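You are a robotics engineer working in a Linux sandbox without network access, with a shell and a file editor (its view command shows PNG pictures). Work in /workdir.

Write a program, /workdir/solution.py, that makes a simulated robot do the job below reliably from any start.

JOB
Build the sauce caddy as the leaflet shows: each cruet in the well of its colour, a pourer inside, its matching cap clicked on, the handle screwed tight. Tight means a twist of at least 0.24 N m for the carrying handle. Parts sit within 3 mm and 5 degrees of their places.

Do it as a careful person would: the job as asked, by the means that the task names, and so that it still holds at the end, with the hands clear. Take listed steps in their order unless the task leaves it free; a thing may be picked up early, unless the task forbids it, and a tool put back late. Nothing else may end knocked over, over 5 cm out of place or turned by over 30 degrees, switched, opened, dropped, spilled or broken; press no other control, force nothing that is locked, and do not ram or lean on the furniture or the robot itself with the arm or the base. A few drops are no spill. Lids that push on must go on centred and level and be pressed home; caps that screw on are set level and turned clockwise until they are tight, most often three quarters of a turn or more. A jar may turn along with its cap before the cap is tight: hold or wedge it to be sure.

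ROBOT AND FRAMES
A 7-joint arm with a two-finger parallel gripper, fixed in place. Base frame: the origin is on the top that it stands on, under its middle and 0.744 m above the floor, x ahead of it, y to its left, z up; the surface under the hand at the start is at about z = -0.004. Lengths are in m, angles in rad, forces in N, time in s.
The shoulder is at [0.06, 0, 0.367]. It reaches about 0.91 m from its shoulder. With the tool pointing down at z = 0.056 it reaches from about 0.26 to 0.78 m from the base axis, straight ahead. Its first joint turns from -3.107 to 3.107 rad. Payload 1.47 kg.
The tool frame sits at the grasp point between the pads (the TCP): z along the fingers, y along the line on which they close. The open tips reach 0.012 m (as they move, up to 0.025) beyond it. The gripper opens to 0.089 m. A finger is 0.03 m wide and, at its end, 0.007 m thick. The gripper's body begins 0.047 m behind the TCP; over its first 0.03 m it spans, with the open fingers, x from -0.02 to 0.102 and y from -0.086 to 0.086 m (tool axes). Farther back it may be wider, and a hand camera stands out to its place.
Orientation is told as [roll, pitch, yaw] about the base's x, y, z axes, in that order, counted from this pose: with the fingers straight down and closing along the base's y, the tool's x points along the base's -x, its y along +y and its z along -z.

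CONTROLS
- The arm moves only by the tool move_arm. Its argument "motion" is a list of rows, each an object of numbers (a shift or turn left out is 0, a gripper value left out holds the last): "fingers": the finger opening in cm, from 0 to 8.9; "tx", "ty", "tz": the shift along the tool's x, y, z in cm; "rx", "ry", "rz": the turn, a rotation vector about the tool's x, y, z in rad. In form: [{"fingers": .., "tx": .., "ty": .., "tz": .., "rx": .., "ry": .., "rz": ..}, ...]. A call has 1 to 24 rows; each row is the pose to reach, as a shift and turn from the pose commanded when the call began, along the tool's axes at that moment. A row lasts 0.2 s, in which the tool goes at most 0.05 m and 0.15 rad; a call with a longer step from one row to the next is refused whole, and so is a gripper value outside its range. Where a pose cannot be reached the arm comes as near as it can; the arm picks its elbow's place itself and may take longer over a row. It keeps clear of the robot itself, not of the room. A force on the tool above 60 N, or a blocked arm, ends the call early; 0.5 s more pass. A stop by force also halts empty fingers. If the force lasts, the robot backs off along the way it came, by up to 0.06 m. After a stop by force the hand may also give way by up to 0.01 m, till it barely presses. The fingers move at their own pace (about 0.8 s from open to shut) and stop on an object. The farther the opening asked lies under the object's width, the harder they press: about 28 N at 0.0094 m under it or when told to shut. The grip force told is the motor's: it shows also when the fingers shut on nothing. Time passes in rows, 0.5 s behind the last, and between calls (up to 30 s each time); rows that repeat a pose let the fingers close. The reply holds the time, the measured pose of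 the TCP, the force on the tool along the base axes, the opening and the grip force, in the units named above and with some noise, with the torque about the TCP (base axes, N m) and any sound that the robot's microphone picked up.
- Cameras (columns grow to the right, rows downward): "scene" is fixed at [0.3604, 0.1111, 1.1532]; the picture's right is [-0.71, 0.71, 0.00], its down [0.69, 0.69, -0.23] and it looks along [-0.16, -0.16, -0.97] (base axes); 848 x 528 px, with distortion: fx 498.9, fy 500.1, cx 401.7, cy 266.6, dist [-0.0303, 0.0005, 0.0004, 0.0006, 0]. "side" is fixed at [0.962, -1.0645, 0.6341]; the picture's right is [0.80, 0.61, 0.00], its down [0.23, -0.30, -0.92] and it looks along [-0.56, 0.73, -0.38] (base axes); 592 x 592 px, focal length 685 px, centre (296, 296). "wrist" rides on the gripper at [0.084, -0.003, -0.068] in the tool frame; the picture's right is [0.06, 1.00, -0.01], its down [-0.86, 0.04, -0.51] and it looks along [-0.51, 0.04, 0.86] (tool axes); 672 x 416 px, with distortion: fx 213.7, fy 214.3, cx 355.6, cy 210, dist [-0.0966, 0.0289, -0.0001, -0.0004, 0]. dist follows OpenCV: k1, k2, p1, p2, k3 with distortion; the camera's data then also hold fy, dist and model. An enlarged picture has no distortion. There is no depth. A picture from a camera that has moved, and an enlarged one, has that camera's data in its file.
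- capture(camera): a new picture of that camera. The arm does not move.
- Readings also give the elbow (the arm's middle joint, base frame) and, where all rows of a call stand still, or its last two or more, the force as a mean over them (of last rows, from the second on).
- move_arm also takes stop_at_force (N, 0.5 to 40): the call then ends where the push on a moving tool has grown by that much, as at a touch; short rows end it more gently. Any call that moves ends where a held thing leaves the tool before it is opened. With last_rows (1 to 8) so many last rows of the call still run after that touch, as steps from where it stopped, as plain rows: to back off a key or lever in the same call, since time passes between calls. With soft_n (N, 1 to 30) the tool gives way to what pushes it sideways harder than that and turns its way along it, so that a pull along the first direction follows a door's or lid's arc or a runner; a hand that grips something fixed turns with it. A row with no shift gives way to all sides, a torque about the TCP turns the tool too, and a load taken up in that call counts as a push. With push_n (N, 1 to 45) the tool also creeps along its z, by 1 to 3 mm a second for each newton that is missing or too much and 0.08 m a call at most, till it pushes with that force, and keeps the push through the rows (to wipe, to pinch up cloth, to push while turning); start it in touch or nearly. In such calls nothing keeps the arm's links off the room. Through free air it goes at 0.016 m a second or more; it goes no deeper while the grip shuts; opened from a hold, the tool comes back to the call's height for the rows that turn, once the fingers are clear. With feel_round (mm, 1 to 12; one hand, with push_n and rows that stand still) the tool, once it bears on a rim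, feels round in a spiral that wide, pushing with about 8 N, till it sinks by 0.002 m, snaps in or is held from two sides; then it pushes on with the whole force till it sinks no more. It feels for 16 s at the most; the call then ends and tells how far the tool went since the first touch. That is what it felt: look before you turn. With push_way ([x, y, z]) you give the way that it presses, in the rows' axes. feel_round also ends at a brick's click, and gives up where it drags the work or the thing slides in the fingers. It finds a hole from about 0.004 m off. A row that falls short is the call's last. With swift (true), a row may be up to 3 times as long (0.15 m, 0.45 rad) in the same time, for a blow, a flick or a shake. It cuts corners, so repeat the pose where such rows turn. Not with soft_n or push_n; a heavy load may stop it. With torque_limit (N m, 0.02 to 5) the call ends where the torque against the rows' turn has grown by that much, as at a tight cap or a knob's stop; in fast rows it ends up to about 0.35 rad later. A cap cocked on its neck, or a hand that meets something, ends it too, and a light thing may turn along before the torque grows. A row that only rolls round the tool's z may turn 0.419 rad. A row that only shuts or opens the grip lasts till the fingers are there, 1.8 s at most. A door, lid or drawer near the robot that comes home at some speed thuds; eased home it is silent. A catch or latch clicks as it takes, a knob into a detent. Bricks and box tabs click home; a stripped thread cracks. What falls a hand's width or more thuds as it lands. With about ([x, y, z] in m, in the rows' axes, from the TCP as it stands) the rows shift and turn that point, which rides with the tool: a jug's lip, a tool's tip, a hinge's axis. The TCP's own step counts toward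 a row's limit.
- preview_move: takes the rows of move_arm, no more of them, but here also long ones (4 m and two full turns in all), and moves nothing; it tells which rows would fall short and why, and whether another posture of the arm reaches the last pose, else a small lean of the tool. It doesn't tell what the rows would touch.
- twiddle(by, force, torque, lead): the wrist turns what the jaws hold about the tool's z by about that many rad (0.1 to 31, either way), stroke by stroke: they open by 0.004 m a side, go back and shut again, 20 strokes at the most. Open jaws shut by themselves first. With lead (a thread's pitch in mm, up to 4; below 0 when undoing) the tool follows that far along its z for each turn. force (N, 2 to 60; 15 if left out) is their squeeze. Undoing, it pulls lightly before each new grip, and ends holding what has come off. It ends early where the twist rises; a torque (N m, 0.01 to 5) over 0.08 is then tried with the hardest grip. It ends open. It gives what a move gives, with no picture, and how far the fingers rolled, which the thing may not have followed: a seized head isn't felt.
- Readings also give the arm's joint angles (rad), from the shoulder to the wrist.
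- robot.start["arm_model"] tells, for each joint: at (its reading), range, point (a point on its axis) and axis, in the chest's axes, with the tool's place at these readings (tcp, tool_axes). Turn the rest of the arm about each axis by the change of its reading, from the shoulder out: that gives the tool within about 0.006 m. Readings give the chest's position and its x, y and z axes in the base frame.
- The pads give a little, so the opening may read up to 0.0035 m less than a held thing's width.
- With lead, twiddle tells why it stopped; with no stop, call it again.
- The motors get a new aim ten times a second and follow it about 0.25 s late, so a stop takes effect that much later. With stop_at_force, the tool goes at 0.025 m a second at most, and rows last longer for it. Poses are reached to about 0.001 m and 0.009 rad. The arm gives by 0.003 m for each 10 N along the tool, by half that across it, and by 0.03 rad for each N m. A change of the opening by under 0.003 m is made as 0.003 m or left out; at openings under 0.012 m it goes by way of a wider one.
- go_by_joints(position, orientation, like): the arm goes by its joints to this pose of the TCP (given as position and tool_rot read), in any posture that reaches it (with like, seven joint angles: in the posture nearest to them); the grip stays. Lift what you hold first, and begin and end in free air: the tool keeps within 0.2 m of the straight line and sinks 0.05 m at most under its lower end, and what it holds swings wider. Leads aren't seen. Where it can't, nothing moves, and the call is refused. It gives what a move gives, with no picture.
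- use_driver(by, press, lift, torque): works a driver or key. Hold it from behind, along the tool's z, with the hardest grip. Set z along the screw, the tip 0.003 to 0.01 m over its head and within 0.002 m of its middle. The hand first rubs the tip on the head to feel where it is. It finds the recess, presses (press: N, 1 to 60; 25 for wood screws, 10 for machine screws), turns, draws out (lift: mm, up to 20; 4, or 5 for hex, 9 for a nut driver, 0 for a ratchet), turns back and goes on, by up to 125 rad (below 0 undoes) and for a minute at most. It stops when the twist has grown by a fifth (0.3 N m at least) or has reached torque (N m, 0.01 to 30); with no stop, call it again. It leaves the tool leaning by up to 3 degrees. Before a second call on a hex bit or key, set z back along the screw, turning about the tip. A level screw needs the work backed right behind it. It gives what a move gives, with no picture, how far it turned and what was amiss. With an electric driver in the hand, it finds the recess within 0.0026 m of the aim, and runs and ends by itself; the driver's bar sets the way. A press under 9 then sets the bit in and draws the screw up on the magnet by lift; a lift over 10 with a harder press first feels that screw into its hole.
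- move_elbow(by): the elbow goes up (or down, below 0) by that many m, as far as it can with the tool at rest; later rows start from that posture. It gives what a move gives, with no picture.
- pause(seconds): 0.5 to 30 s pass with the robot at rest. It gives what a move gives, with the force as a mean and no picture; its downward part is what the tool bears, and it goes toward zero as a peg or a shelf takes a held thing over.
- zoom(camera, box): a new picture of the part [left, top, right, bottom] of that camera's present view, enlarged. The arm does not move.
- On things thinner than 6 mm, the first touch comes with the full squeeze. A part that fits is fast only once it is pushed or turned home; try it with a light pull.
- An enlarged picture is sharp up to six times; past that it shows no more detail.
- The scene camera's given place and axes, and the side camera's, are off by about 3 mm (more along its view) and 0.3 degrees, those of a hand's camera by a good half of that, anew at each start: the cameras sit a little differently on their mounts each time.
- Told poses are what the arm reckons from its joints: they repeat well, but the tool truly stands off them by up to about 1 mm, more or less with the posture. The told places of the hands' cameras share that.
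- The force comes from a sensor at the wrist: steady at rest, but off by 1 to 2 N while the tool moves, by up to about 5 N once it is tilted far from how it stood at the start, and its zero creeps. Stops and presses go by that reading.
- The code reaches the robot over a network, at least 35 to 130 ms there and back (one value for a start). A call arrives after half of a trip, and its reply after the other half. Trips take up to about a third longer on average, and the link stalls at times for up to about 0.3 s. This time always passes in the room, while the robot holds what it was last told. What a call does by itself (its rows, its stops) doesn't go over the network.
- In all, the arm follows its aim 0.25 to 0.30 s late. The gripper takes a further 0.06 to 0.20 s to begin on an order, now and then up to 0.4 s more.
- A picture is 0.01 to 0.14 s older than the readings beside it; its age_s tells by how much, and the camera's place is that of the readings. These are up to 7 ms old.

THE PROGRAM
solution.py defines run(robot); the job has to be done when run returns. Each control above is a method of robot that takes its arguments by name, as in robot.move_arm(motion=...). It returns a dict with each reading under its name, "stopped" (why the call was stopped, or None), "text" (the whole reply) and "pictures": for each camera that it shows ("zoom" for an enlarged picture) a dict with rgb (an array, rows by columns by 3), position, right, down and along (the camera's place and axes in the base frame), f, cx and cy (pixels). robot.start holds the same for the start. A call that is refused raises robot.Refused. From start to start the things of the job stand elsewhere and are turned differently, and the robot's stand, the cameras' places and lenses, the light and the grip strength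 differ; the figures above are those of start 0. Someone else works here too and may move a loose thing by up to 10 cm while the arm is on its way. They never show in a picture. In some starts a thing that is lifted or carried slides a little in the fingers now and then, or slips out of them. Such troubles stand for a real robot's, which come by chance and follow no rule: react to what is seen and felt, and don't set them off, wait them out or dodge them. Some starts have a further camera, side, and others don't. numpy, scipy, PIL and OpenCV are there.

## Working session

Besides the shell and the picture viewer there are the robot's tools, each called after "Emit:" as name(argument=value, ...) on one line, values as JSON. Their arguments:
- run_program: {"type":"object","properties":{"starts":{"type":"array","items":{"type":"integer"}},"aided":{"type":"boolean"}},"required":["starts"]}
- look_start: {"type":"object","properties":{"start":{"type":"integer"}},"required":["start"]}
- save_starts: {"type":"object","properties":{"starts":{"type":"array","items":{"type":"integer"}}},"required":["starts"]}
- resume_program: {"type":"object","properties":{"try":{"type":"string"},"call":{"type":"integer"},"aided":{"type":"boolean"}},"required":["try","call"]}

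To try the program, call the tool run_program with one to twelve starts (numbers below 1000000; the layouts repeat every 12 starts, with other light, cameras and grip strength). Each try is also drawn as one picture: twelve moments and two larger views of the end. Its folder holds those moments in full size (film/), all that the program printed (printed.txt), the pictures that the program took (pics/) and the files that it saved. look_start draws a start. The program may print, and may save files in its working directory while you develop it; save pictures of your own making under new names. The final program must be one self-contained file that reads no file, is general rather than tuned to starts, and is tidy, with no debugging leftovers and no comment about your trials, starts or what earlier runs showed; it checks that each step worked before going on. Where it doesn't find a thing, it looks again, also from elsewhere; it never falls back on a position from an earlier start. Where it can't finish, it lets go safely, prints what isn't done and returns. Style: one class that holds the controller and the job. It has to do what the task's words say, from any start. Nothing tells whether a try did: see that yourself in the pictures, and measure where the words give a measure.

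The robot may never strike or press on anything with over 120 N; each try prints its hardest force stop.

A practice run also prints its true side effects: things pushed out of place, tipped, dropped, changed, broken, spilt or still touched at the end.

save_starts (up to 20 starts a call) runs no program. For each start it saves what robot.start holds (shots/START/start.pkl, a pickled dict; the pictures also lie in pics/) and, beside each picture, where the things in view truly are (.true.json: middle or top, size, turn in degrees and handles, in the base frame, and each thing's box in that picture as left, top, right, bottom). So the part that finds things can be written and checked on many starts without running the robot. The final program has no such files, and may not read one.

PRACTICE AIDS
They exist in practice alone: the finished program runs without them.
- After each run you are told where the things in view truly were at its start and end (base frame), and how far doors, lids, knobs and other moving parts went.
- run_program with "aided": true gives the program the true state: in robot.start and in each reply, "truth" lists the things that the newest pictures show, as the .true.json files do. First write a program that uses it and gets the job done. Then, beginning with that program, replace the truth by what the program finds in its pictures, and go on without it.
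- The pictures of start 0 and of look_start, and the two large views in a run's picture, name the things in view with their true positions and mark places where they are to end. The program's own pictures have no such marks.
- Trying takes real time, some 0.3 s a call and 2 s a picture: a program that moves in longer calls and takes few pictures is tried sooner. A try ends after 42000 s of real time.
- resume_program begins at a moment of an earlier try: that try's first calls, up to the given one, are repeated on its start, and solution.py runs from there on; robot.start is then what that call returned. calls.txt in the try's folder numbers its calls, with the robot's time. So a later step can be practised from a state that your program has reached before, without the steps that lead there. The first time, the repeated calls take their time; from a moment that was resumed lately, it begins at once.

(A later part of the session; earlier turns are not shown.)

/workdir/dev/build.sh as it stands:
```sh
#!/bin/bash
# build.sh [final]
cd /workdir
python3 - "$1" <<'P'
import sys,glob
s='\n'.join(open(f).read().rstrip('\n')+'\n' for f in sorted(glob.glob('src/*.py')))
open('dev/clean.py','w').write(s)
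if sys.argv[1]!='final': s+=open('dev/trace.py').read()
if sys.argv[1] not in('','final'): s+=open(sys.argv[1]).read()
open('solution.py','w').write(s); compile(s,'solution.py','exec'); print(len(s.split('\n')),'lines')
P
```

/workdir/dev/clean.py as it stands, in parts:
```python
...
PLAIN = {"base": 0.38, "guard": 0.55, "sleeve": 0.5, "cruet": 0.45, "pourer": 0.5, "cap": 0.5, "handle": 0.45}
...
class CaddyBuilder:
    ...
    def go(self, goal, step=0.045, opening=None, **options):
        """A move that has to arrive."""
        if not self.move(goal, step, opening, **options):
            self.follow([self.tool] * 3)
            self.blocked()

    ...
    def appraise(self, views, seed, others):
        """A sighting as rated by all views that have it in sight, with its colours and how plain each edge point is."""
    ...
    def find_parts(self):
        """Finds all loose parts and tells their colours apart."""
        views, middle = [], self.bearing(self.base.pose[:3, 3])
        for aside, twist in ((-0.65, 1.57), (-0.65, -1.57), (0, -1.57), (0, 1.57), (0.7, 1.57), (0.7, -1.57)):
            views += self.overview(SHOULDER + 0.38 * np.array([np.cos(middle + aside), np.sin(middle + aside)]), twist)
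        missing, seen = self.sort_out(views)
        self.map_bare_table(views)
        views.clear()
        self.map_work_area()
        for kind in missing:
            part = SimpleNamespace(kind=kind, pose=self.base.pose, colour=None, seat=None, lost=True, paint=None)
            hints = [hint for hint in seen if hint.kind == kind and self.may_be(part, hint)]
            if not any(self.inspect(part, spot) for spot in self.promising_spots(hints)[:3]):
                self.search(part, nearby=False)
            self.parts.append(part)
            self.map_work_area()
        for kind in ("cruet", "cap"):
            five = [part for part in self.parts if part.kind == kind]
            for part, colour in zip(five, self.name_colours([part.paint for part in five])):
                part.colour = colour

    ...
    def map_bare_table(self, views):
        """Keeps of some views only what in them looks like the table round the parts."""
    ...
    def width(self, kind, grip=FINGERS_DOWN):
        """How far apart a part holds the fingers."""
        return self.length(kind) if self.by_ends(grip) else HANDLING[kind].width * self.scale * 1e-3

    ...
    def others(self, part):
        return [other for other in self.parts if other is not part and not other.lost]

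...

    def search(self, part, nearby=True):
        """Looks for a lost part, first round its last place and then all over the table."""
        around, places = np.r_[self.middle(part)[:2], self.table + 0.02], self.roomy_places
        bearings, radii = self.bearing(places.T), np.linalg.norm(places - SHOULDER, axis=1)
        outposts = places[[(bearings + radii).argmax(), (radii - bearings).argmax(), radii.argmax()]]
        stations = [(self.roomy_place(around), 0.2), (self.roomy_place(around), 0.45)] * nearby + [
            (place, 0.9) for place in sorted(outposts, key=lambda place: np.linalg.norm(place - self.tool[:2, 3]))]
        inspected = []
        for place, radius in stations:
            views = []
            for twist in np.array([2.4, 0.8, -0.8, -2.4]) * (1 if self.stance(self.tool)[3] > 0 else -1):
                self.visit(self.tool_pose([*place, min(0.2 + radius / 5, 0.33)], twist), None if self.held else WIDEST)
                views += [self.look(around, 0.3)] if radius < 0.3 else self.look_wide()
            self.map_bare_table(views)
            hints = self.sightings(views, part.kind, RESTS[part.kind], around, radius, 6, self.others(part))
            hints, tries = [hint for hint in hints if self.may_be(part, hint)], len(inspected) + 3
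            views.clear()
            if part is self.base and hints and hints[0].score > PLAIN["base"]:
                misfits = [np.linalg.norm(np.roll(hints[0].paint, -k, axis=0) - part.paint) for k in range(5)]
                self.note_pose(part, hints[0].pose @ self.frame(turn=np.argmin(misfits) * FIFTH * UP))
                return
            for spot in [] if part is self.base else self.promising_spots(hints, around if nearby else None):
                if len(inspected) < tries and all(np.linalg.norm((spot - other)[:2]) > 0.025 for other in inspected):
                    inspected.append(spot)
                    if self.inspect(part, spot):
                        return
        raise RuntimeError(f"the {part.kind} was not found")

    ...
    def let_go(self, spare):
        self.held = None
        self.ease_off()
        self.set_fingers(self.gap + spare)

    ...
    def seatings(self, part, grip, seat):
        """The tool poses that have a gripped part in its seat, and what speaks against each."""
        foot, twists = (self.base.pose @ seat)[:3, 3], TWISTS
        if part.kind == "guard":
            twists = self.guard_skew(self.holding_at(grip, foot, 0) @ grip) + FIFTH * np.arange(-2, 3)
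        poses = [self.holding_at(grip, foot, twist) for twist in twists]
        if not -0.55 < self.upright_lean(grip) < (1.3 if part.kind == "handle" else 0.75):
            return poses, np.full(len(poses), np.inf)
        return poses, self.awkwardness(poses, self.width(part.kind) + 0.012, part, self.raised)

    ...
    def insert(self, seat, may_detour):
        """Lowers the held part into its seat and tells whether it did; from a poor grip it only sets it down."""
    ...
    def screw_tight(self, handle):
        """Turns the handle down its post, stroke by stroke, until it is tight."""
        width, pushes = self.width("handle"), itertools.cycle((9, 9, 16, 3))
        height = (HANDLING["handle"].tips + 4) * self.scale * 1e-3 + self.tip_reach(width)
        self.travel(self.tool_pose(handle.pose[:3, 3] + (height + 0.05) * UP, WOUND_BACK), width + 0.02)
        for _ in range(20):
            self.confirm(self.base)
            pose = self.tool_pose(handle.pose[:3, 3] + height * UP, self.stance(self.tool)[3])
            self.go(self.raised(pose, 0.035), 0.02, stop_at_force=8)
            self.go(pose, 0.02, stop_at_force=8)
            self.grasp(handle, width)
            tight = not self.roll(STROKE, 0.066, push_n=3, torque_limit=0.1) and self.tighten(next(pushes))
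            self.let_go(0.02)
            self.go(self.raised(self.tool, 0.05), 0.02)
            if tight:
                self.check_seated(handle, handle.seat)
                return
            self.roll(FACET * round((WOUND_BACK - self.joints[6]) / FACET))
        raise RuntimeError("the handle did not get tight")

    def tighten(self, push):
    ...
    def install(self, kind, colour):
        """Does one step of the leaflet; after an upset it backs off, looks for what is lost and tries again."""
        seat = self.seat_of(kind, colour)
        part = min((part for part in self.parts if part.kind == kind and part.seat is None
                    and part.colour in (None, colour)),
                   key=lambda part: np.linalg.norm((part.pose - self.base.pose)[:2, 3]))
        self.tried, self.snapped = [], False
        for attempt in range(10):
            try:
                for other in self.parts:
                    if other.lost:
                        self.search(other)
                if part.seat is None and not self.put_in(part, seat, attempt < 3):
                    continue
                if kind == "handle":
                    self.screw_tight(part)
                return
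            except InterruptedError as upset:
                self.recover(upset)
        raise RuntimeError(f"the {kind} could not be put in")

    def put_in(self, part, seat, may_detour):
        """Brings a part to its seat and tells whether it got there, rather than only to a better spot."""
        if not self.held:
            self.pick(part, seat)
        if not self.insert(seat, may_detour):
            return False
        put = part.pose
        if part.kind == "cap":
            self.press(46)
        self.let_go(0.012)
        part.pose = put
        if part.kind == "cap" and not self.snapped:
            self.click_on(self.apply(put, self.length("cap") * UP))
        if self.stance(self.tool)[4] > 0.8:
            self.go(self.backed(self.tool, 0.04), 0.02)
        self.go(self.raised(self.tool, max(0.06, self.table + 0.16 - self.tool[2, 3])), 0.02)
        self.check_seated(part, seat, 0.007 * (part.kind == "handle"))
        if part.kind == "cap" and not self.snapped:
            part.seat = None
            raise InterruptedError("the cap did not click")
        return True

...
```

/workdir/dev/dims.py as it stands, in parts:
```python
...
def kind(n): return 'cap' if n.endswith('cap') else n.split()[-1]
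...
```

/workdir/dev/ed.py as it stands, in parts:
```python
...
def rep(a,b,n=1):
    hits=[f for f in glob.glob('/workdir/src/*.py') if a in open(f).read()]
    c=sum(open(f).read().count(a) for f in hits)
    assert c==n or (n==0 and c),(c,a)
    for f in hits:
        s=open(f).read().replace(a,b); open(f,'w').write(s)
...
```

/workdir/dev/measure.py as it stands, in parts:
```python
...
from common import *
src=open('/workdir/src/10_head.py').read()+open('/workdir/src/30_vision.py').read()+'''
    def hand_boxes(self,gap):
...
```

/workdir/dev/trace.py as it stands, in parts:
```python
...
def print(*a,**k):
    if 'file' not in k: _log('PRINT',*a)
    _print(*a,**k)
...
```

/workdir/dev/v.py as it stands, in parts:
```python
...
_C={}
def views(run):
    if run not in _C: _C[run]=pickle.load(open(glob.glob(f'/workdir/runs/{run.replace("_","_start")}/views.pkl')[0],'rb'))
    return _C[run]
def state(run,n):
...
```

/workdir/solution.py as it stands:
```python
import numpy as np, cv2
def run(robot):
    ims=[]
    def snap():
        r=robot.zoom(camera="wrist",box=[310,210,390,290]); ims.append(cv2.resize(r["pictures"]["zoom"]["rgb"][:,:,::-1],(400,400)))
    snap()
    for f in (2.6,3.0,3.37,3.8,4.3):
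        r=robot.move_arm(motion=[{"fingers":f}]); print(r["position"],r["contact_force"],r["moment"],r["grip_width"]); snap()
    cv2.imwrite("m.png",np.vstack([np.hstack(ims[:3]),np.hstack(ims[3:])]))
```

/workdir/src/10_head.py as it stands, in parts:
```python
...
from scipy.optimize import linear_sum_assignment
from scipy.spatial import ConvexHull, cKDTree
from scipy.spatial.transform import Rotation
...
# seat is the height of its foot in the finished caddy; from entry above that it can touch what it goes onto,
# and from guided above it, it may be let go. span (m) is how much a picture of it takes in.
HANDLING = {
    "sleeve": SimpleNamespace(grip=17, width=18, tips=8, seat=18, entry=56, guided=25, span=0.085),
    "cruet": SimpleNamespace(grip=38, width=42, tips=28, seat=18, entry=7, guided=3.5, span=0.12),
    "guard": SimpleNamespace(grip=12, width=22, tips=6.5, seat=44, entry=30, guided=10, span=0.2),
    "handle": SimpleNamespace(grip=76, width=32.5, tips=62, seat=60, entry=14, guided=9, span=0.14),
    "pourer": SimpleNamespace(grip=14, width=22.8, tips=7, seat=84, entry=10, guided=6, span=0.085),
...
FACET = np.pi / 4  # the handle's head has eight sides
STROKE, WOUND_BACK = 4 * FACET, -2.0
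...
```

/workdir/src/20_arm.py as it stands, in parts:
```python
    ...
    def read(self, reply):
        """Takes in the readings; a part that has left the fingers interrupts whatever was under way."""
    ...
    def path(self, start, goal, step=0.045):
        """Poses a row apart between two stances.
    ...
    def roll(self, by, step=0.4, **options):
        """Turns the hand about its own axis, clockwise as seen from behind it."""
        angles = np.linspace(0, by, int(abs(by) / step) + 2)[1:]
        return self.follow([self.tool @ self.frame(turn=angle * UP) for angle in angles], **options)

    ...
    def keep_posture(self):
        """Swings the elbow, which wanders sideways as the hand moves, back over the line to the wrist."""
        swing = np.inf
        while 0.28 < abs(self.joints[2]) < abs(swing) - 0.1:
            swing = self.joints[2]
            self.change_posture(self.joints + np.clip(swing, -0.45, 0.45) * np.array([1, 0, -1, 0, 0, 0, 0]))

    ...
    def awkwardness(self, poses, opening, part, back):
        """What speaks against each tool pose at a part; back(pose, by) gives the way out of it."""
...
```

Emit:
resume_program(try="020_start152", call=493)

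```text
start 152: the program ran to its end; ended at 757 s after 11 calls; force stops 0; side effects: the hand isn't clear of caddy handle; picture: runs/022_start152/film.png
truly, at the start (base frame, m): round caddy base middle [0.261, -0.309, 0.025], turned 111.0 degrees; steel sleeve middle [0.502, -0.052, 0.002], turned 81.0 degrees; five-ring guard middle [0.376, -0.554, -0.002], turned -99.0 degrees; white cruet middle [0.404, -0.115, 0.026], turned -167.0 degrees; pourer middle [0.045, -0.588, 0.004], turned 43.0 degrees; black cruet middle [0.347, -0.117, 0.026], turned 119.0 degrees; pourer middle [0.234, -0.599, 0.004], turned -43.0 degrees; yellow cruet middle [0.242, -0.064, 0.026], turned -107.0 degrees; pourer middle [0.27, 0.015, 0.004], turned 81.0 degrees; red cruet middle [0.082, -0.2, 0.026], turned 26.0 degrees; pourer middle [0.376, 0.033, 0.004], turned 33.0 degrees; green cruet middle [0.342, -0.03, 0.026], turned -49.0 degrees; pourer middle [0.096, -0.262, 0.004], turned -128.0 degrees; carrying handle middle [0.017, -0.484, 0.005], turned -42.0 degrees; white cruet cap middle [0.076, -0.383, 0.006], turned -147.0 degrees; black cruet cap middle [0.116, -0.641, 0.006], turned -7.0 degrees
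truly, at the end (base frame, m): round caddy base middle [0.261, -0.306, 0.025], turned 107.0 degrees; steel sleeve middle [0.261, -0.306, 0.019], turned 35.0 degrees; five-ring guard middle [0.258, -0.301, 0.039], turned 35.0 degrees; white cruet middle [0.209, -0.322, 0.043], turned 66.0 degrees; pourer middle [0.259, -0.361, 0.083], turned -48.0 degrees; black cruet middle [0.259, -0.361, 0.043], turned 9.0 degrees; pourer middle [0.294, -0.262, 0.083], turned 20.0 degrees; yellow cruet middle [0.313, -0.324, 0.043], turned -169.0 degrees; pourer middle [0.313, -0.323, 0.083], turned 43.0 degrees; red cruet middle [0.294, -0.263, 0.043], turned 132.0 degrees; pourer middle [0.376, 0.033, 0.004], turned 33.0 degrees; green cruet middle [0.23, -0.262, 0.043], turned -71.0 degrees; pourer middle [0.23, -0.262, 0.083], turned -94.0 degrees; carrying handle middle [0.261, -0.306, 0.089], turned 17.0 degrees; white cruet cap middle [0.076, -0.383, 0.006], turned -147.0 degrees; black cruet cap middle [0.116, -0.641, 0.006], turned -7.0 degrees
[0.2599, -0.3627, 0.1041] [-0.5, 0.4, -0.7] [-0.07, -0.05, 0.01] 0.0259
[0.2599, -0.3627, 0.104] [-0.7, 0.4, -0.7] [-0.09, -0.08, 0.01] 0.0301
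[0.2599, -0.3628, 0.104] [-0.4, 0.4, -0.8] [-0.1, -0.03, 0.01] 0.0339
[0.2598, -0.3628, 0.104] [-0.7, 0.6, -0.6] [-0.13, -0.07, 0.0] 0.0381
[0.2598, -0.3628, 0.1039] [-0.6, 0.5, -0.8] [-0.08, -0.08, 0.01] 0.0427
```

View /workdir/runs/022_start152/m.png

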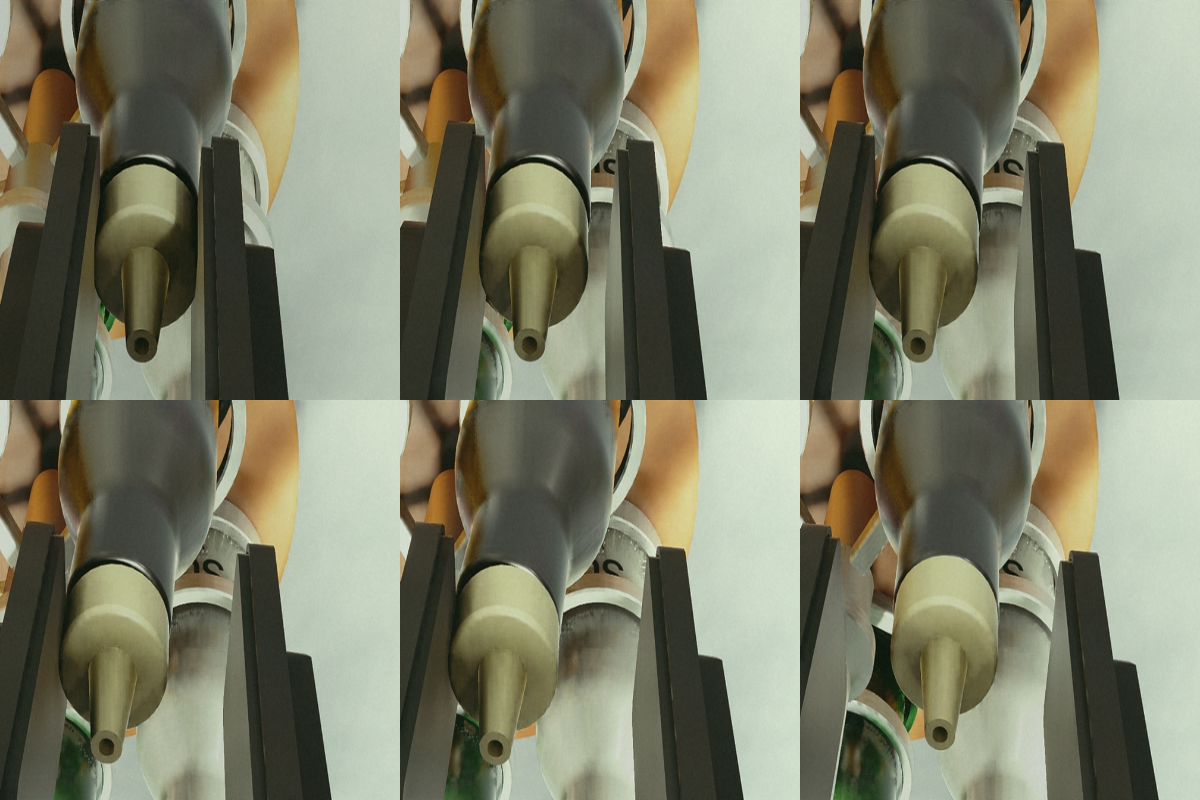

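View /workdir/runs/022_start152/film.png

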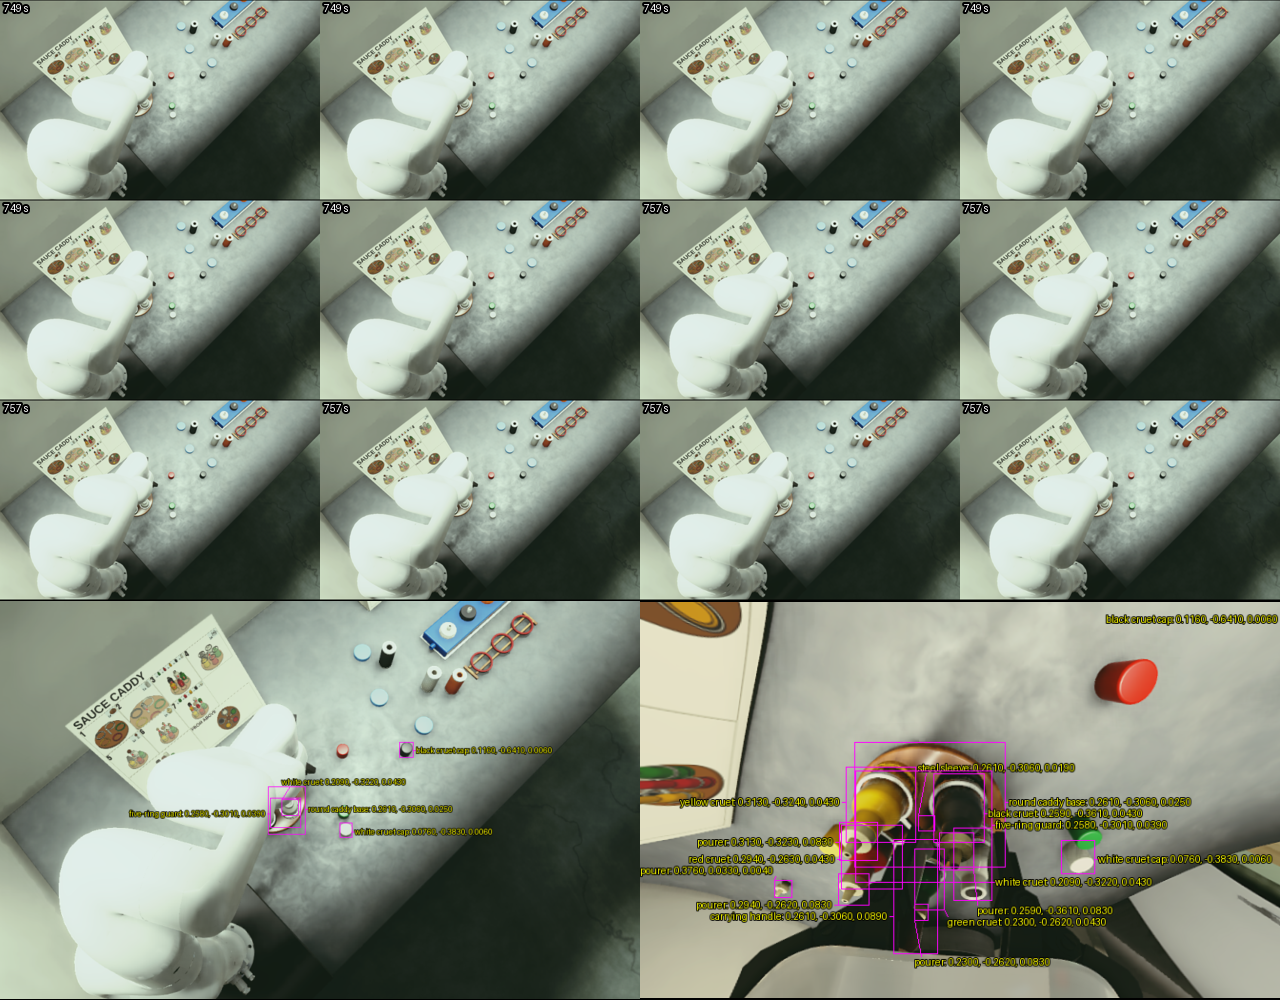

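```bash
cd /workdir && grep -E "^#(3[0-5][0-9]|40[0-9]) \. " runs/020_start147/log.txt | sed -E 's/\{[^}]*\}//; s/ g[0-9.]+ F.* q / q /' | cut -c1-130 | awk 'NR%3==0'; grep -E "^#(45[6-9]|46[0-2]) \. " runs/020_start137/log.txt | sed -E 's/\{[^}]*\}//; s/ g[0-9.]+ F.* q / q /' | cut -c1-130; grep -n "> search" runs/0{19,20}*/log.txt | cut -c1-120
```

```text
runs/019_start135/log.txt:133: 161.5 #86  > search cruet/green@[444.1, -69.1, -1.2]
runs/019_start135/log.txt:369: 405.8 #262  > search handle/None@[382.7, -398.8, 13.7] ax[0.45, 0.89, 0.04]
runs/019_start137/log.txt:86:  83.2 #53  > search pourer/None@[291.0, -291.2, -9.6]
runs/019_start138/log.txt:85:  83.1 #52  > search handle/None@[305.1, -251.1, -7.7]
runs/019_start138/log.txt:352: 449.4 #265  > search guard/None@[394.4, -532.5, -7.7]
runs/019_start139/log.txt:347: 366.8 #239  > search handle/None@[9.1, -422.0, 10.3] ax[0.98, -0.2, 0.04]
runs/019_start140/log.txt:516: 615.1 #392  > search base/None@[260.5, -309.5, -9.4]
runs/019_start141/log.txt:364: 395.8 #254  > search guard/None@[310.6, 123.7, 43.6]
runs/019_start142/log.txt:345: 361.9 #238  > search handle/None@[231.6, -295.6, 8.9] ax[-0.8, -0.6, 0.04]
runs/020_start132/log.txt:755: 836.7 #535  > search pourer/None@[457.8, -281.5, -4.0]
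runs/020_start137/log.txt:775: 821.9 #545  > search pourer/None@[526.6, 123.2, -8.4]
runs/020_start147/log.txt:321: 347.9 #224  > search guard/None@[322.4, -581.0, -1.1]
runs/020_start148/log.txt:174: 197.9 #117  > search cruet/red@[349.7, -131.2, -9.4]
runs/020_start149/log.txt:420: 401.9 #255  > search handle/None@[240.3, -416.6, -9.5]
runs/020_start152/log.txt:121: 149.5 #77  > search sleeve/None@[501.9, -52.2, -8.3]
runs/020_start152/log.txt:732: 754.6 #498  > search pourer/None@[260.0, -360.4, 70.1]
runs/020_start153/log.txt:723: 805.2 #504  > search pourer/None@[152.2, 418.4, -1.7]
```

```bash
cd /workdir && cat dev/trace.py; cat dev/ed.py; ls runs | tail -30; du -sh runs; df -h /workdir | tail -1
```

```text
# ---- dev tracing
import time as _time, pickle as _pickle, traceback as _tb
_LOG=open('log.txt','w'); _D=[0]; _N=[0,0]; _VIEWS=[]
def _f(x):
    if isinstance(x,SimpleNamespace):
        if hasattr(x,'kind'): return '%s/%s@%s'%(x.kind,getattr(x,'colour',''),np.round(x.pose[:3,3]*1e3,1).tolist())+('' if x.pose[2,2]>.999 else ' ax%s'%np.round(x.pose[:3,2],2).tolist())
        return 'view%s'%getattr(x,'n','')
    if isinstance(x,np.ndarray) and x.shape==(4,4): return 'P%s'%np.round(_B[0].stance(x),3).tolist()
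    if isinstance(x,(np.ndarray,float,np.floating)): return str(np.round(x,4).tolist()) if np.size(x)<8 else 'arr'
    if isinstance(x,(list,tuple)): return '[%d]'%len(x) if len(x)>7 else '['+' '.join(map(_f,x))+']'
    if callable(x): return x.__name__
    return str(x).replace('\n',' | ')
def _log(*a): print('%6.1f #%d '%(_B[0].reply['time_s'],_N[0])+' '*_D[0]+' '.join(map(_f,a)),file=_LOG,flush=True)
CaddyBuilder.log=lambda s,*a:_log(*a)
_B=[None]
def _wrap(name,enter):
    fn=getattr(CaddyBuilder,name,None)
    if fn is None: return
    def g(s,*a,**k):
        if enter: _log('>',name,*a)
        _D[0]+=1
        try: r=fn(s,*a,**k)
        finally: _D[0]-=1
        if r is not None or not enter: _log('<',name,r)
        return r
    setattr(CaddyBuilder,name,g)
for _n in 'install pick insert inspect search stand_up set_down find_base measure_base find_parts screw_tight tighten click_on back_off change_posture_ unwind take_out nudge give_up feel_in'.split(): _wrap(_n,True)
for _n in 'sort_out is_seated height_over_seat final_check'.split(): _wrap(_n,False)
_Q=[0]; _BEST=[]
def _quiet(name):
    fn=getattr(CaddyBuilder,name)
    def g(s,*a,**k):
        _Q[0]+=1
        try: r=fn(s,*a,**k)
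        finally: _Q[0]-=1
        if name=='sightings': _log('sightings',a[1],' '.join('%.2f/%d%s%s'%(p.score,len(p.weights),np.round(s.middle(p)[:2]*1e3).astype(int).tolist(),'' if p.pose[2,2]>.9 else 't%dy%d'%(np.degrees(np.arccos(np.clip(p.pose[2,2],-1,1))),np.degrees(np.arctan2(p.pose[1,2],p.pose[0,2])))) for p in r[:8]))
        return r
    setattr(CaddyBuilder,name,g)
_quiet('sightings'); _quiet('find_base')
_fit=CaddyBuilder.fit
def _fit2(s,view,part,*a,**k):
    r=_fit(s,view,part,*a,**k)
    _BEST.append((SimpleNamespace(n=view.n),_light(r,('match',)))); del _BEST[:-8]
    if not _Q[0]:
        _log('fit',view,part.kind,'held' if part is s.held else '','%.2f shown %.2f'%(r.score,r.shown),'d',np.round((r.pose-part.pose)[:3,3]*1e3,1),'rot',np.round(cv2.Rodrigues(r.pose[:3,:3]@part.pose[:3,:3].T)[0].ravel(),3))
        _VIEWS[view.n]['fits'].append((part.kind,part.pose.copy(),r.pose.copy(),r.score))
    return r
CaddyBuilder.fit=_fit2
_vo=CaddyBuilder.view_of
def _vo2(s,p):
    _B[0]=s; v=_vo(s,p); v.n=len(_VIEWS)
    _VIEWS.append(dict(p,rgb=cv2.imencode('.jpg',p['rgb'],[1,97,cv2.IMWRITE_JPEG_SAMPLING_FACTOR,cv2.IMWRITE_JPEG_SAMPLING_FACTOR_444])[1],tool=s.tool,gap=s.gap,call=_N[0],fits=[],fix=s.mount_fix,scale=s.scale,table=s.table,parts=[(q.kind,getattr(q,'colour',None),q.pose.copy(),q is s.held,getattr(q,'seat',None)) for q in s.parts]))
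    return v
CaddyBuilder.view_of=_vo2
_KEYS={'stopped','text','time_s','position','tool_rot','contact_force','moment','grip_width','finger_force','joint angles','elbow','chest position','chest axes','pictures','truth','mean force',"joints allow a turn about the tool's z of"}
class _Robot:
    def __init__(s,r): s.r=r; s.start=r.start; s.Refused=r.Refused; s.seen={}
    def __getattr__(s,name):
        def g(**k):
            _N[0]+=1
            r=getattr(s.r,name)(**k)
            opts={a:b for a,b in k.items() if a not in('motion','box','camera')}
            extra=[l for l in r['text'].split('\n') if l.split(':')[0] not in _KEYS]
            if name=='preview_move':
                if 'fall short: row' in r['text']: _log('preview',r['text'][r['text'].find('('):][:130])
            elif name!='zoom':
                b=_B[0]; T=b.frame(r['position'],Rotation.from_euler('xyz',r['tool_rot']).as_rotvec())@FINGERS_DOWN
                _log('.',name if name!='move_arm' else 'm%d'%len(k['motion']),opts if opts and name!='go_by_joints' else '',T,'g%.1f'%(r['grip_width']*1e3),'F',np.round(r['contact_force'],1),'Mz %.2f q '%r['moment'][2]+' '.join('%.1f'%q for q in r['joint angles'])+' ;','STOP' if r['stopped'] else '',re.sub('; the commanded pose now lies[^|]*| on the tool changed by as much as was asked','',' | '.join(extra))[:500])
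            return r
        return g
_inst=CaddyBuilder.install; _SN={}
def _light(x,drop): return SimpleNamespace(**{k:v for k,v in vars(x).items() if k not in drop})
def _inst2(s,*a):
    d={k:v for k,v in vars(s).items() if k not in('robot','base','overviews','reply')}
    d['parts']=[_light(p,('fits','match')) for p in s.parts]; d['first_view']=_light(s.first_view,('rgb','slopes','field'))
    _SN[_N[0]]=_pickle.dumps((a,d)); _SN['ov']=[_light(v,('rgb','slopes','field')) for v in s.overviews]
    return _inst(s,*a)
CaddyBuilder.install=_inst2
_print=print
def print(*a,**k):
    if 'file' not in k: _log('PRINT',*a)
    _print(*a,**k)
_bp=CaddyBuilder.best_pose
def _bp2(s,poses,cost,*a):
    r=_bp(s,poses,cost,*a); _log('POSE',None if r is None else poses[r],'cost',np.min(cost),None if r is None else cost[r]); return r
CaddyBuilder.best_pose=_bp2
_cf=CaddyBuilder.confirm
def _cf2(s,part,*a):
    old=part.pose.copy(); _Q[0]+=1; _BEST.clear()
    try: _cf(s,part,*a)
    finally:
        _Q[0]-=1
        if _BEST:
            v,r=max(_BEST,key=lambda e:e[1].score); _VIEWS[v.n]['fits'].append((part.kind,old,r.pose.copy(),r.score))
            _log('confirm',v,part.kind,'%.2f shown %.2f'%(r.score,r.shown),'d',np.round((r.pose-old)[:3,3]*1e3,1),'yaw %.3f'%cv2.Rodrigues(r.pose[:3,:3]@old[:3,:3].T)[0].ravel()[2])
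CaddyBuilder.confirm=_cf2
_run=run
def run(robot):
    t=_time.time(); c=_time.process_time()
    try: _run(_Robot(robot))
    except Exception: _log('CRASH',_tb.format_exc()); print(_tb.format_exc()[-120:])
    import resource; _log('END real %.0f cpu %.0f MB %d'%(_time.time()-t,_time.process_time()-c,resource.getrusage(0).ru_maxrss/1e3))
    _pickle.dump(_SN,open('states.pkl','wb'))
    _pickle.dump(_VIEWS,open('views.pkl','wb'))
import glob
def rep(a,b,n=1):
    hits=[f for f in glob.glob('/workdir/src/*.py') if a in open(f).read()]
    c=sum(open(f).read().count(a) for f in hits)
    assert c==n or (n==0 and c),(c,a)
    for f in hits:
        s=open(f).read().replace(a,b); open(f,'w').write(s)
def meth(name,text):
    import re
    for f in glob.glob('/workdir/src/*.py'):
        s=open(f).read()
        m=re.search(r'(    @staticmethod\n)?    def %s\(.*?(?=\n    @staticmethod|\n    def |\n    # ---|\n\ndef |\Z)'%name,s,re.S)
        if m:
            open(f,'w').write(s[:m.start()]+(text.strip('\n')+'\n' if text else '')+s[m.end()+(0 if text else 1):]); return
    raise KeyError(name)
017_start120
017_start123
017_start124
017_start131
018_start121
018_start125
018_start128
018_start130
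019_start135
019_start136
019_start137
019_start138
019_start139
019_start140
019_start141
019_start142
019_start143
019_start144
020_start132
020_start133
020_start134
020_start137
020_start147
020_start148
020_start149
020_start152
020_start153
020_start154
021_start152
022_start152
4.3G	runs
/dev/vda        252G  5.9G   76G   8% /
```

```bash
cd /workdir && grep -E "#(3[0-5][0-9]|39[0-9]|40[0-4]) +\. " runs/020_start147/log.txt | sed -E 's/\{[^}]*\}//; s/ g[0-9.]+ F.* q / q /; s/ +/ /g' | cut -c1-110 | awk 'NR%4==0'; grep -E "#(45[6-9]|46[0-2]) +\. " runs/020_start137/log.txt | sed -E 's/\{[^}]*\}//; s/ g[0-9.]+ F.* q / q /; s/ +/ /g' | cut -c1-130
```

```text
 460.5 #303 . m24 P[0.28, -0.288, 0.157, 1.143, 0.012] q -0.9 -0.0 0.0 2.6 -0.0 0.5 1.2 ; 
 470.9 #308 . m1 P[0.28, -0.288, 0.192, -1.997, -0.0] q -0.6 -0.1 -0.4 2.6 -0.1 0.7 -1.9 ; 
 481.0 #312 . m24 P[0.279, -0.288, 0.157, 1.138, 0.0] q -0.6 -0.0 -0.3 2.6 -0.0 0.5 1.2 ; 
 490.9 #317 . m1 P[0.28, -0.288, 0.193, -1.995, 0.002] q -0.3 -0.2 -0.7 2.6 -0.2 0.7 -1.9 ; 
 501.1 #321 . m24 P[0.28, -0.288, 0.157, 1.138, 0.007] q -0.3 -0.0 -0.6 2.6 -0.0 0.5 1.2 ; 
 515.0 #326 . m1 P[0.28, -0.288, 0.192, -1.999, -0.009] q 0.1 -0.2 -1.1 2.6 -0.4 0.7 -1.7 ; 
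 525.1 #330 . m24 P[0.278, -0.289, 0.156, 1.134, 0.0] q 0.1 -0.0 -1.0 2.6 -0.0 0.5 1.2 ; 
 535.3 #335 . m1 P[0.28, -0.288, 0.192, -2.009, -0.0] q 0.5 -0.7 -1.4 2.5 -0.9 0.9 -1.4 ; 
 546.1 #339 . m24 P[0.28, -0.286, 0.156, 1.132, -0.007] q 0.3 -0.1 -1.3 2.6 -0.1 0.5 1.2 ; 
 556.5 #344 . m1 P[0.28, -0.286, 0.193, -2.011, -0.005] q 0.5 -0.9 -1.4 2.5 -1.0 1.1 -1.2 ; 
 566.8 #348 . m24 P[0.28, -0.286, 0.157, 1.133, -0.005] q 0.5 -0.2 -1.5 2.6 -0.3 0.5 1.3 ; 
 577.9 #353 . m1 P[0.28, -0.285, 0.193, -2.007, -0.005] q 0.6 -1.0 -1.4 2.5 -1.1 1.2 -1.2 ; 
 588.0 #357 . m24 P[0.28, -0.286, 0.156, 0.054, -0.009] q 0.6 -0.5 -1.6 2.6 -0.8 0.7 0.6 ; STOP stopped in row
 625.0 #391 . go_by_joints P[0.308, -0.342, 0.159, -0.149, 0.011] q 0.9 -0.5 -1.8 2.4 -0.8 0.8 0.4 ; 
 630.1 #397 . m1 P[0.308, -0.341, 0.125, -0.146, -0.021] q 1.0 -0.6 -2.0 2.3 -0.9 0.8 0.5 ; 
 637.1 #404 . go_by_joints P[0.116, -0.255, 0.192, 0.15, -0.002] q -0.7 -0.6 -0.8 2.9 -0.6 0.8 0.6 ; 
 711.3 #456 . m1 P[0.124, -0.513, 0.105, -2.403, 0.002] q 0.6 -1.6 -1.6 1.9 -1.6 1.6 -1.6 ; 
 712.5 #457 . m20 P[0.168, -0.447, 0.117, -0.883, -0.002] q 0.5 -1.6 -1.6 2.2 -1.6 1.6 -0.0 ; 
 717.1 #458 . go_by_joints P[0.168, -0.447, 0.117, -0.883, -0.002] q 0.5 -1.6 -1.6 2.2 -1.6 1.6 -0.0 ; 
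 718.0 #459 . m18 P[0.209, -0.387, 0.128, 0.532, 0.004] q 0.5 -1.6 -1.5 2.3 -1.6 1.6 1.4 ; 
 722.2 #460 . go_by_joints P[0.21, -0.387, 0.128, 0.531, 0.002] q 0.5 -1.6 -1.5 2.3 -1.6 1.6 1.4 ; 
 723.0 #461 . m18 P[0.251, -0.326, 0.138, 1.953, 0.019] q 0.6 -1.5 -1.5 2.4 -1.5 1.6 2.9 ; 
 727.2 #462 . go_by_joints P[0.25, -0.326, 0.138, 1.952, 0.019] q 0.6 -1.5 -1.5 2.4 -1.5 1.5 2.9 ; 
```

```bash
cd /workdir && cat > dev/t_review.py <<'E'
import sys; sys.path.insert(0,'dev')
from v import *
import v as V
for run,call in [('019_135',86),('019_135',262),('019_138',265),('019_139',239),('019_140',392),('019_141',254),('019_142',238),('020_132',535),('020_137',545),('020_147',224),('020_148',117),('020_149',255),('020_152',77),('020_152',498),('020_153',504)]:
    ns=[i for i,d in enumerate(views(run)) if d['call']>call][:4]
    vs=[state(run,n)[1] for n in ns]; b,_=state(run,ns[0])
    for p in b.parts: p.lost=False
    out=[]
    for p in b.parts[1:]:
        if p.seat is None:
            s=b.appraise(vs,p,b.others(p))
            if len(s.weights): out.append('%s %.2f/%d'%(p.kind[:3],s.score-PLAIN[p.kind],len(s.weights)))
    print(run,call,' | '.join(out)); V._C.clear()
E
python3 dev/t_review.py
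```

```text
019_135 86 cru 0.33/531 | cru 0.22/238 | cap 0.26/343 | cru -0.34/546 | cru 0.14/198 | pou 0.25/382 | cap 0.25/69
019_135 262 cap 0.32/65 | cap 0.25/332 | pou 0.11/88 | cap 0.24/37 | pou 0.11/83 | pou 0.12/83 | han 0.17/785
019_138 265 gua -0.41/2282 | cap 0.20/45 | cap 0.29/220 | cap 0.27/301 | pou 0.25/359 | pou 0.17/48
019_139 239 cap 0.26/140 | cap 0.27/96 | cap 0.26/303 | cap 0.24/296 | pou 0.09/264 | han 0.04/669 | cap 0.20/200 | pou 0.18/349 | pou 0.04/265
019_140 392 cap 0.38/258 | cap 0.26/131 | cap 0.32/260 | cap 0.27/186 | pou 0.05/80 | pou 0.13/81
019_141 254 gua -0.10/1523 | cap 0.34/230 | cap 0.33/136 | cap 0.28/52 | pou 0.10/166 | cap 0.27/41 | pou 0.03/63 | cap 0.27/222 | pou 0.19/339 | han 0.16/447 | pou 0.03/76
019_142 238 cap 0.36/139 | cap 0.29/272 | cap 0.30/219 | cap 0.24/303 | pou 0.20/361 | pou 0.26/357 | pou 0.17/252 | pou 0.17/364 | han 0.01/725
020_132 535 cap 0.32/81 | cap 0.33/354 | cap 0.27/359 | pou -0.37/395
020_137 545 pou -0.40/360
020_147 224 cap 0.38/221 | cap 0.23/321 | gua 0.34/2199 | pou 0.12/163 | cap 0.29/183 | pou 0.18/276 | pou 0.11/78 | pou 0.11/251 | han 0.10/438
020_148 117 cap 0.23/149 | cap 0.25/329 | cru -0.35/555 | cru 0.08/205 | pou 0.13/240 | cru 0.07/398 | cap 0.16/37 | pou 0.09/185 | pou 0.03/81
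020_149 255 cap 0.29/266 | cap 0.29/294 | cap 0.32/136 | cap 0.21/57 | pou 0.17/233 | han -0.33/538 | pou 0.19/269 | pou -0.32/358
020_152 77 cap 0.37/135 | cru 0.19/85 | cru 0.25/468 | cru 0.20/302 | cru 0.26/469 | sle -0.39/213 | pou 0.09/212 | pou 0.25/315
020_152 498 cap 0.37/177 | cap 0.29/200 | cap 0.31/276 | cap 0.28/199 | cap 0.25/37 | pou -0.13/411
020_153 504 pou -0.36/370 | cap 0.15/216 | pou 0.19/273
```

```bash
cd /workdir && python3 - <<'E'
import sys; sys.path.insert(0,'dev')
from ed import *
rep('''    def search(self, part, nearby=True):''','''    def review(self, views):
        """Counts those loose parts as lost that the views should show and don't."""
        for part in self.others(self.base):
            if part.seat is None and part is not self.held:
                seen = self.appraise(views, part, self.others(part))
                part.lost = len(seen.weights) > 100 and seen.score < PLAIN[part.kind] - 0.17

    def search(self, part, nearby=True):''')
rep('''            self.map_bare_table(views)
            hints = self.sightings''','''            self.map_bare_table(views)
            self.review(views if radius < 0.3 else [])
            hints = self.sightings''')
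rep('''                for other in self.parts:
                    if other.lost:
                        self.search(other)
''','''                while lost := [other for other in (self.base, part, *self.parts) if other.lost]:
                    self.search(lost[0])
''')
rep('''            self.roll(FACET * round((WOUND_BACK - self.joints[6]) / FACET))
''','''            self.roll(FACET * round((WOUND_BACK - self.joints[6]) / FACET))
            self.keep_posture()
''')
rep('''from scipy.spatial import ConvexHull, cKDTree''','''from scipy.spatial import ConvexHull''')
rep('''# and from guided above it, it may be let go. span (m) is how much a picture of it takes in.''',
    '''# and from guided above it, it may be let go. The fingers then open by spare (m), which is enough to shed
# a light part that clings to a pad. span (m) is how much a picture of it takes in.''')
import re
f='src/10_head.py'; s=open(f).read()
s=re.sub(r'(guided=[\d.]+), span',r'\1, spare=0.012, span',s)
s=s.replace('guided=6, spare=0.012','guided=6, spare=0.028')
open(f,'w').write(s)
rep('''self.awkwardness(poses, self.width(part.kind) + 0.012, part, self.raised)''','''self.awkwardness(poses, self.width(part.kind) + HANDLING[part.kind].spare, part, self.raised)''')
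rep('''        self.let_go(0.012)
        part.pose = put''','''        self.let_go(HANDLING[part.kind].spare)
        part.pose = put''')
E
grep -n "spare" src/*.py | cut -c1-170; dev/build.sh; python3 --version
```

```text
src/10_head.py:59:# and from guided above it, it may be let go. The fingers then open by spare (m), which is enough to shed
src/10_head.py:62:    "sleeve": SimpleNamespace(grip=17, width=18, tips=8, seat=18, entry=56, guided=25, spare=0.012, span=0.085),
src/10_head.py:63:    "cruet": SimpleNamespace(grip=38, width=42, tips=28, seat=18, entry=7, guided=3.5, spare=0.012, span=0.12),
src/10_head.py:64:    "guard": SimpleNamespace(grip=12, width=22, tips=6.5, seat=44, entry=30, guided=10, spare=0.012, span=0.2),
src/10_head.py:65:    "handle": SimpleNamespace(grip=76, width=32.5, tips=62, seat=60, entry=14, guided=9, spare=0.012, span=0.14),
src/10_head.py:66:    "pourer": SimpleNamespace(grip=14, width=22.8, tips=7, seat=84, entry=10, guided=6, spare=0.028, span=0.085),
src/10_head.py:67:    "cap": SimpleNamespace(grip=23, width=32, tips=14, seat=86, entry=27, guided=4, spare=0.012, span=0.085),
src/50_job.py:224:    def let_go(self, spare):
src/50_job.py:227:        self.set_fingers(self.gap + spare)
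src/50_job.py:301:        return poses, self.awkwardness(poses, self.width(part.kind) + HANDLING[part.kind].spare, part, self.raised)
src/50_job.py:448:        self.let_go(HANDLING[part.kind].spare)
1578 lines
Python 3.13.15
```

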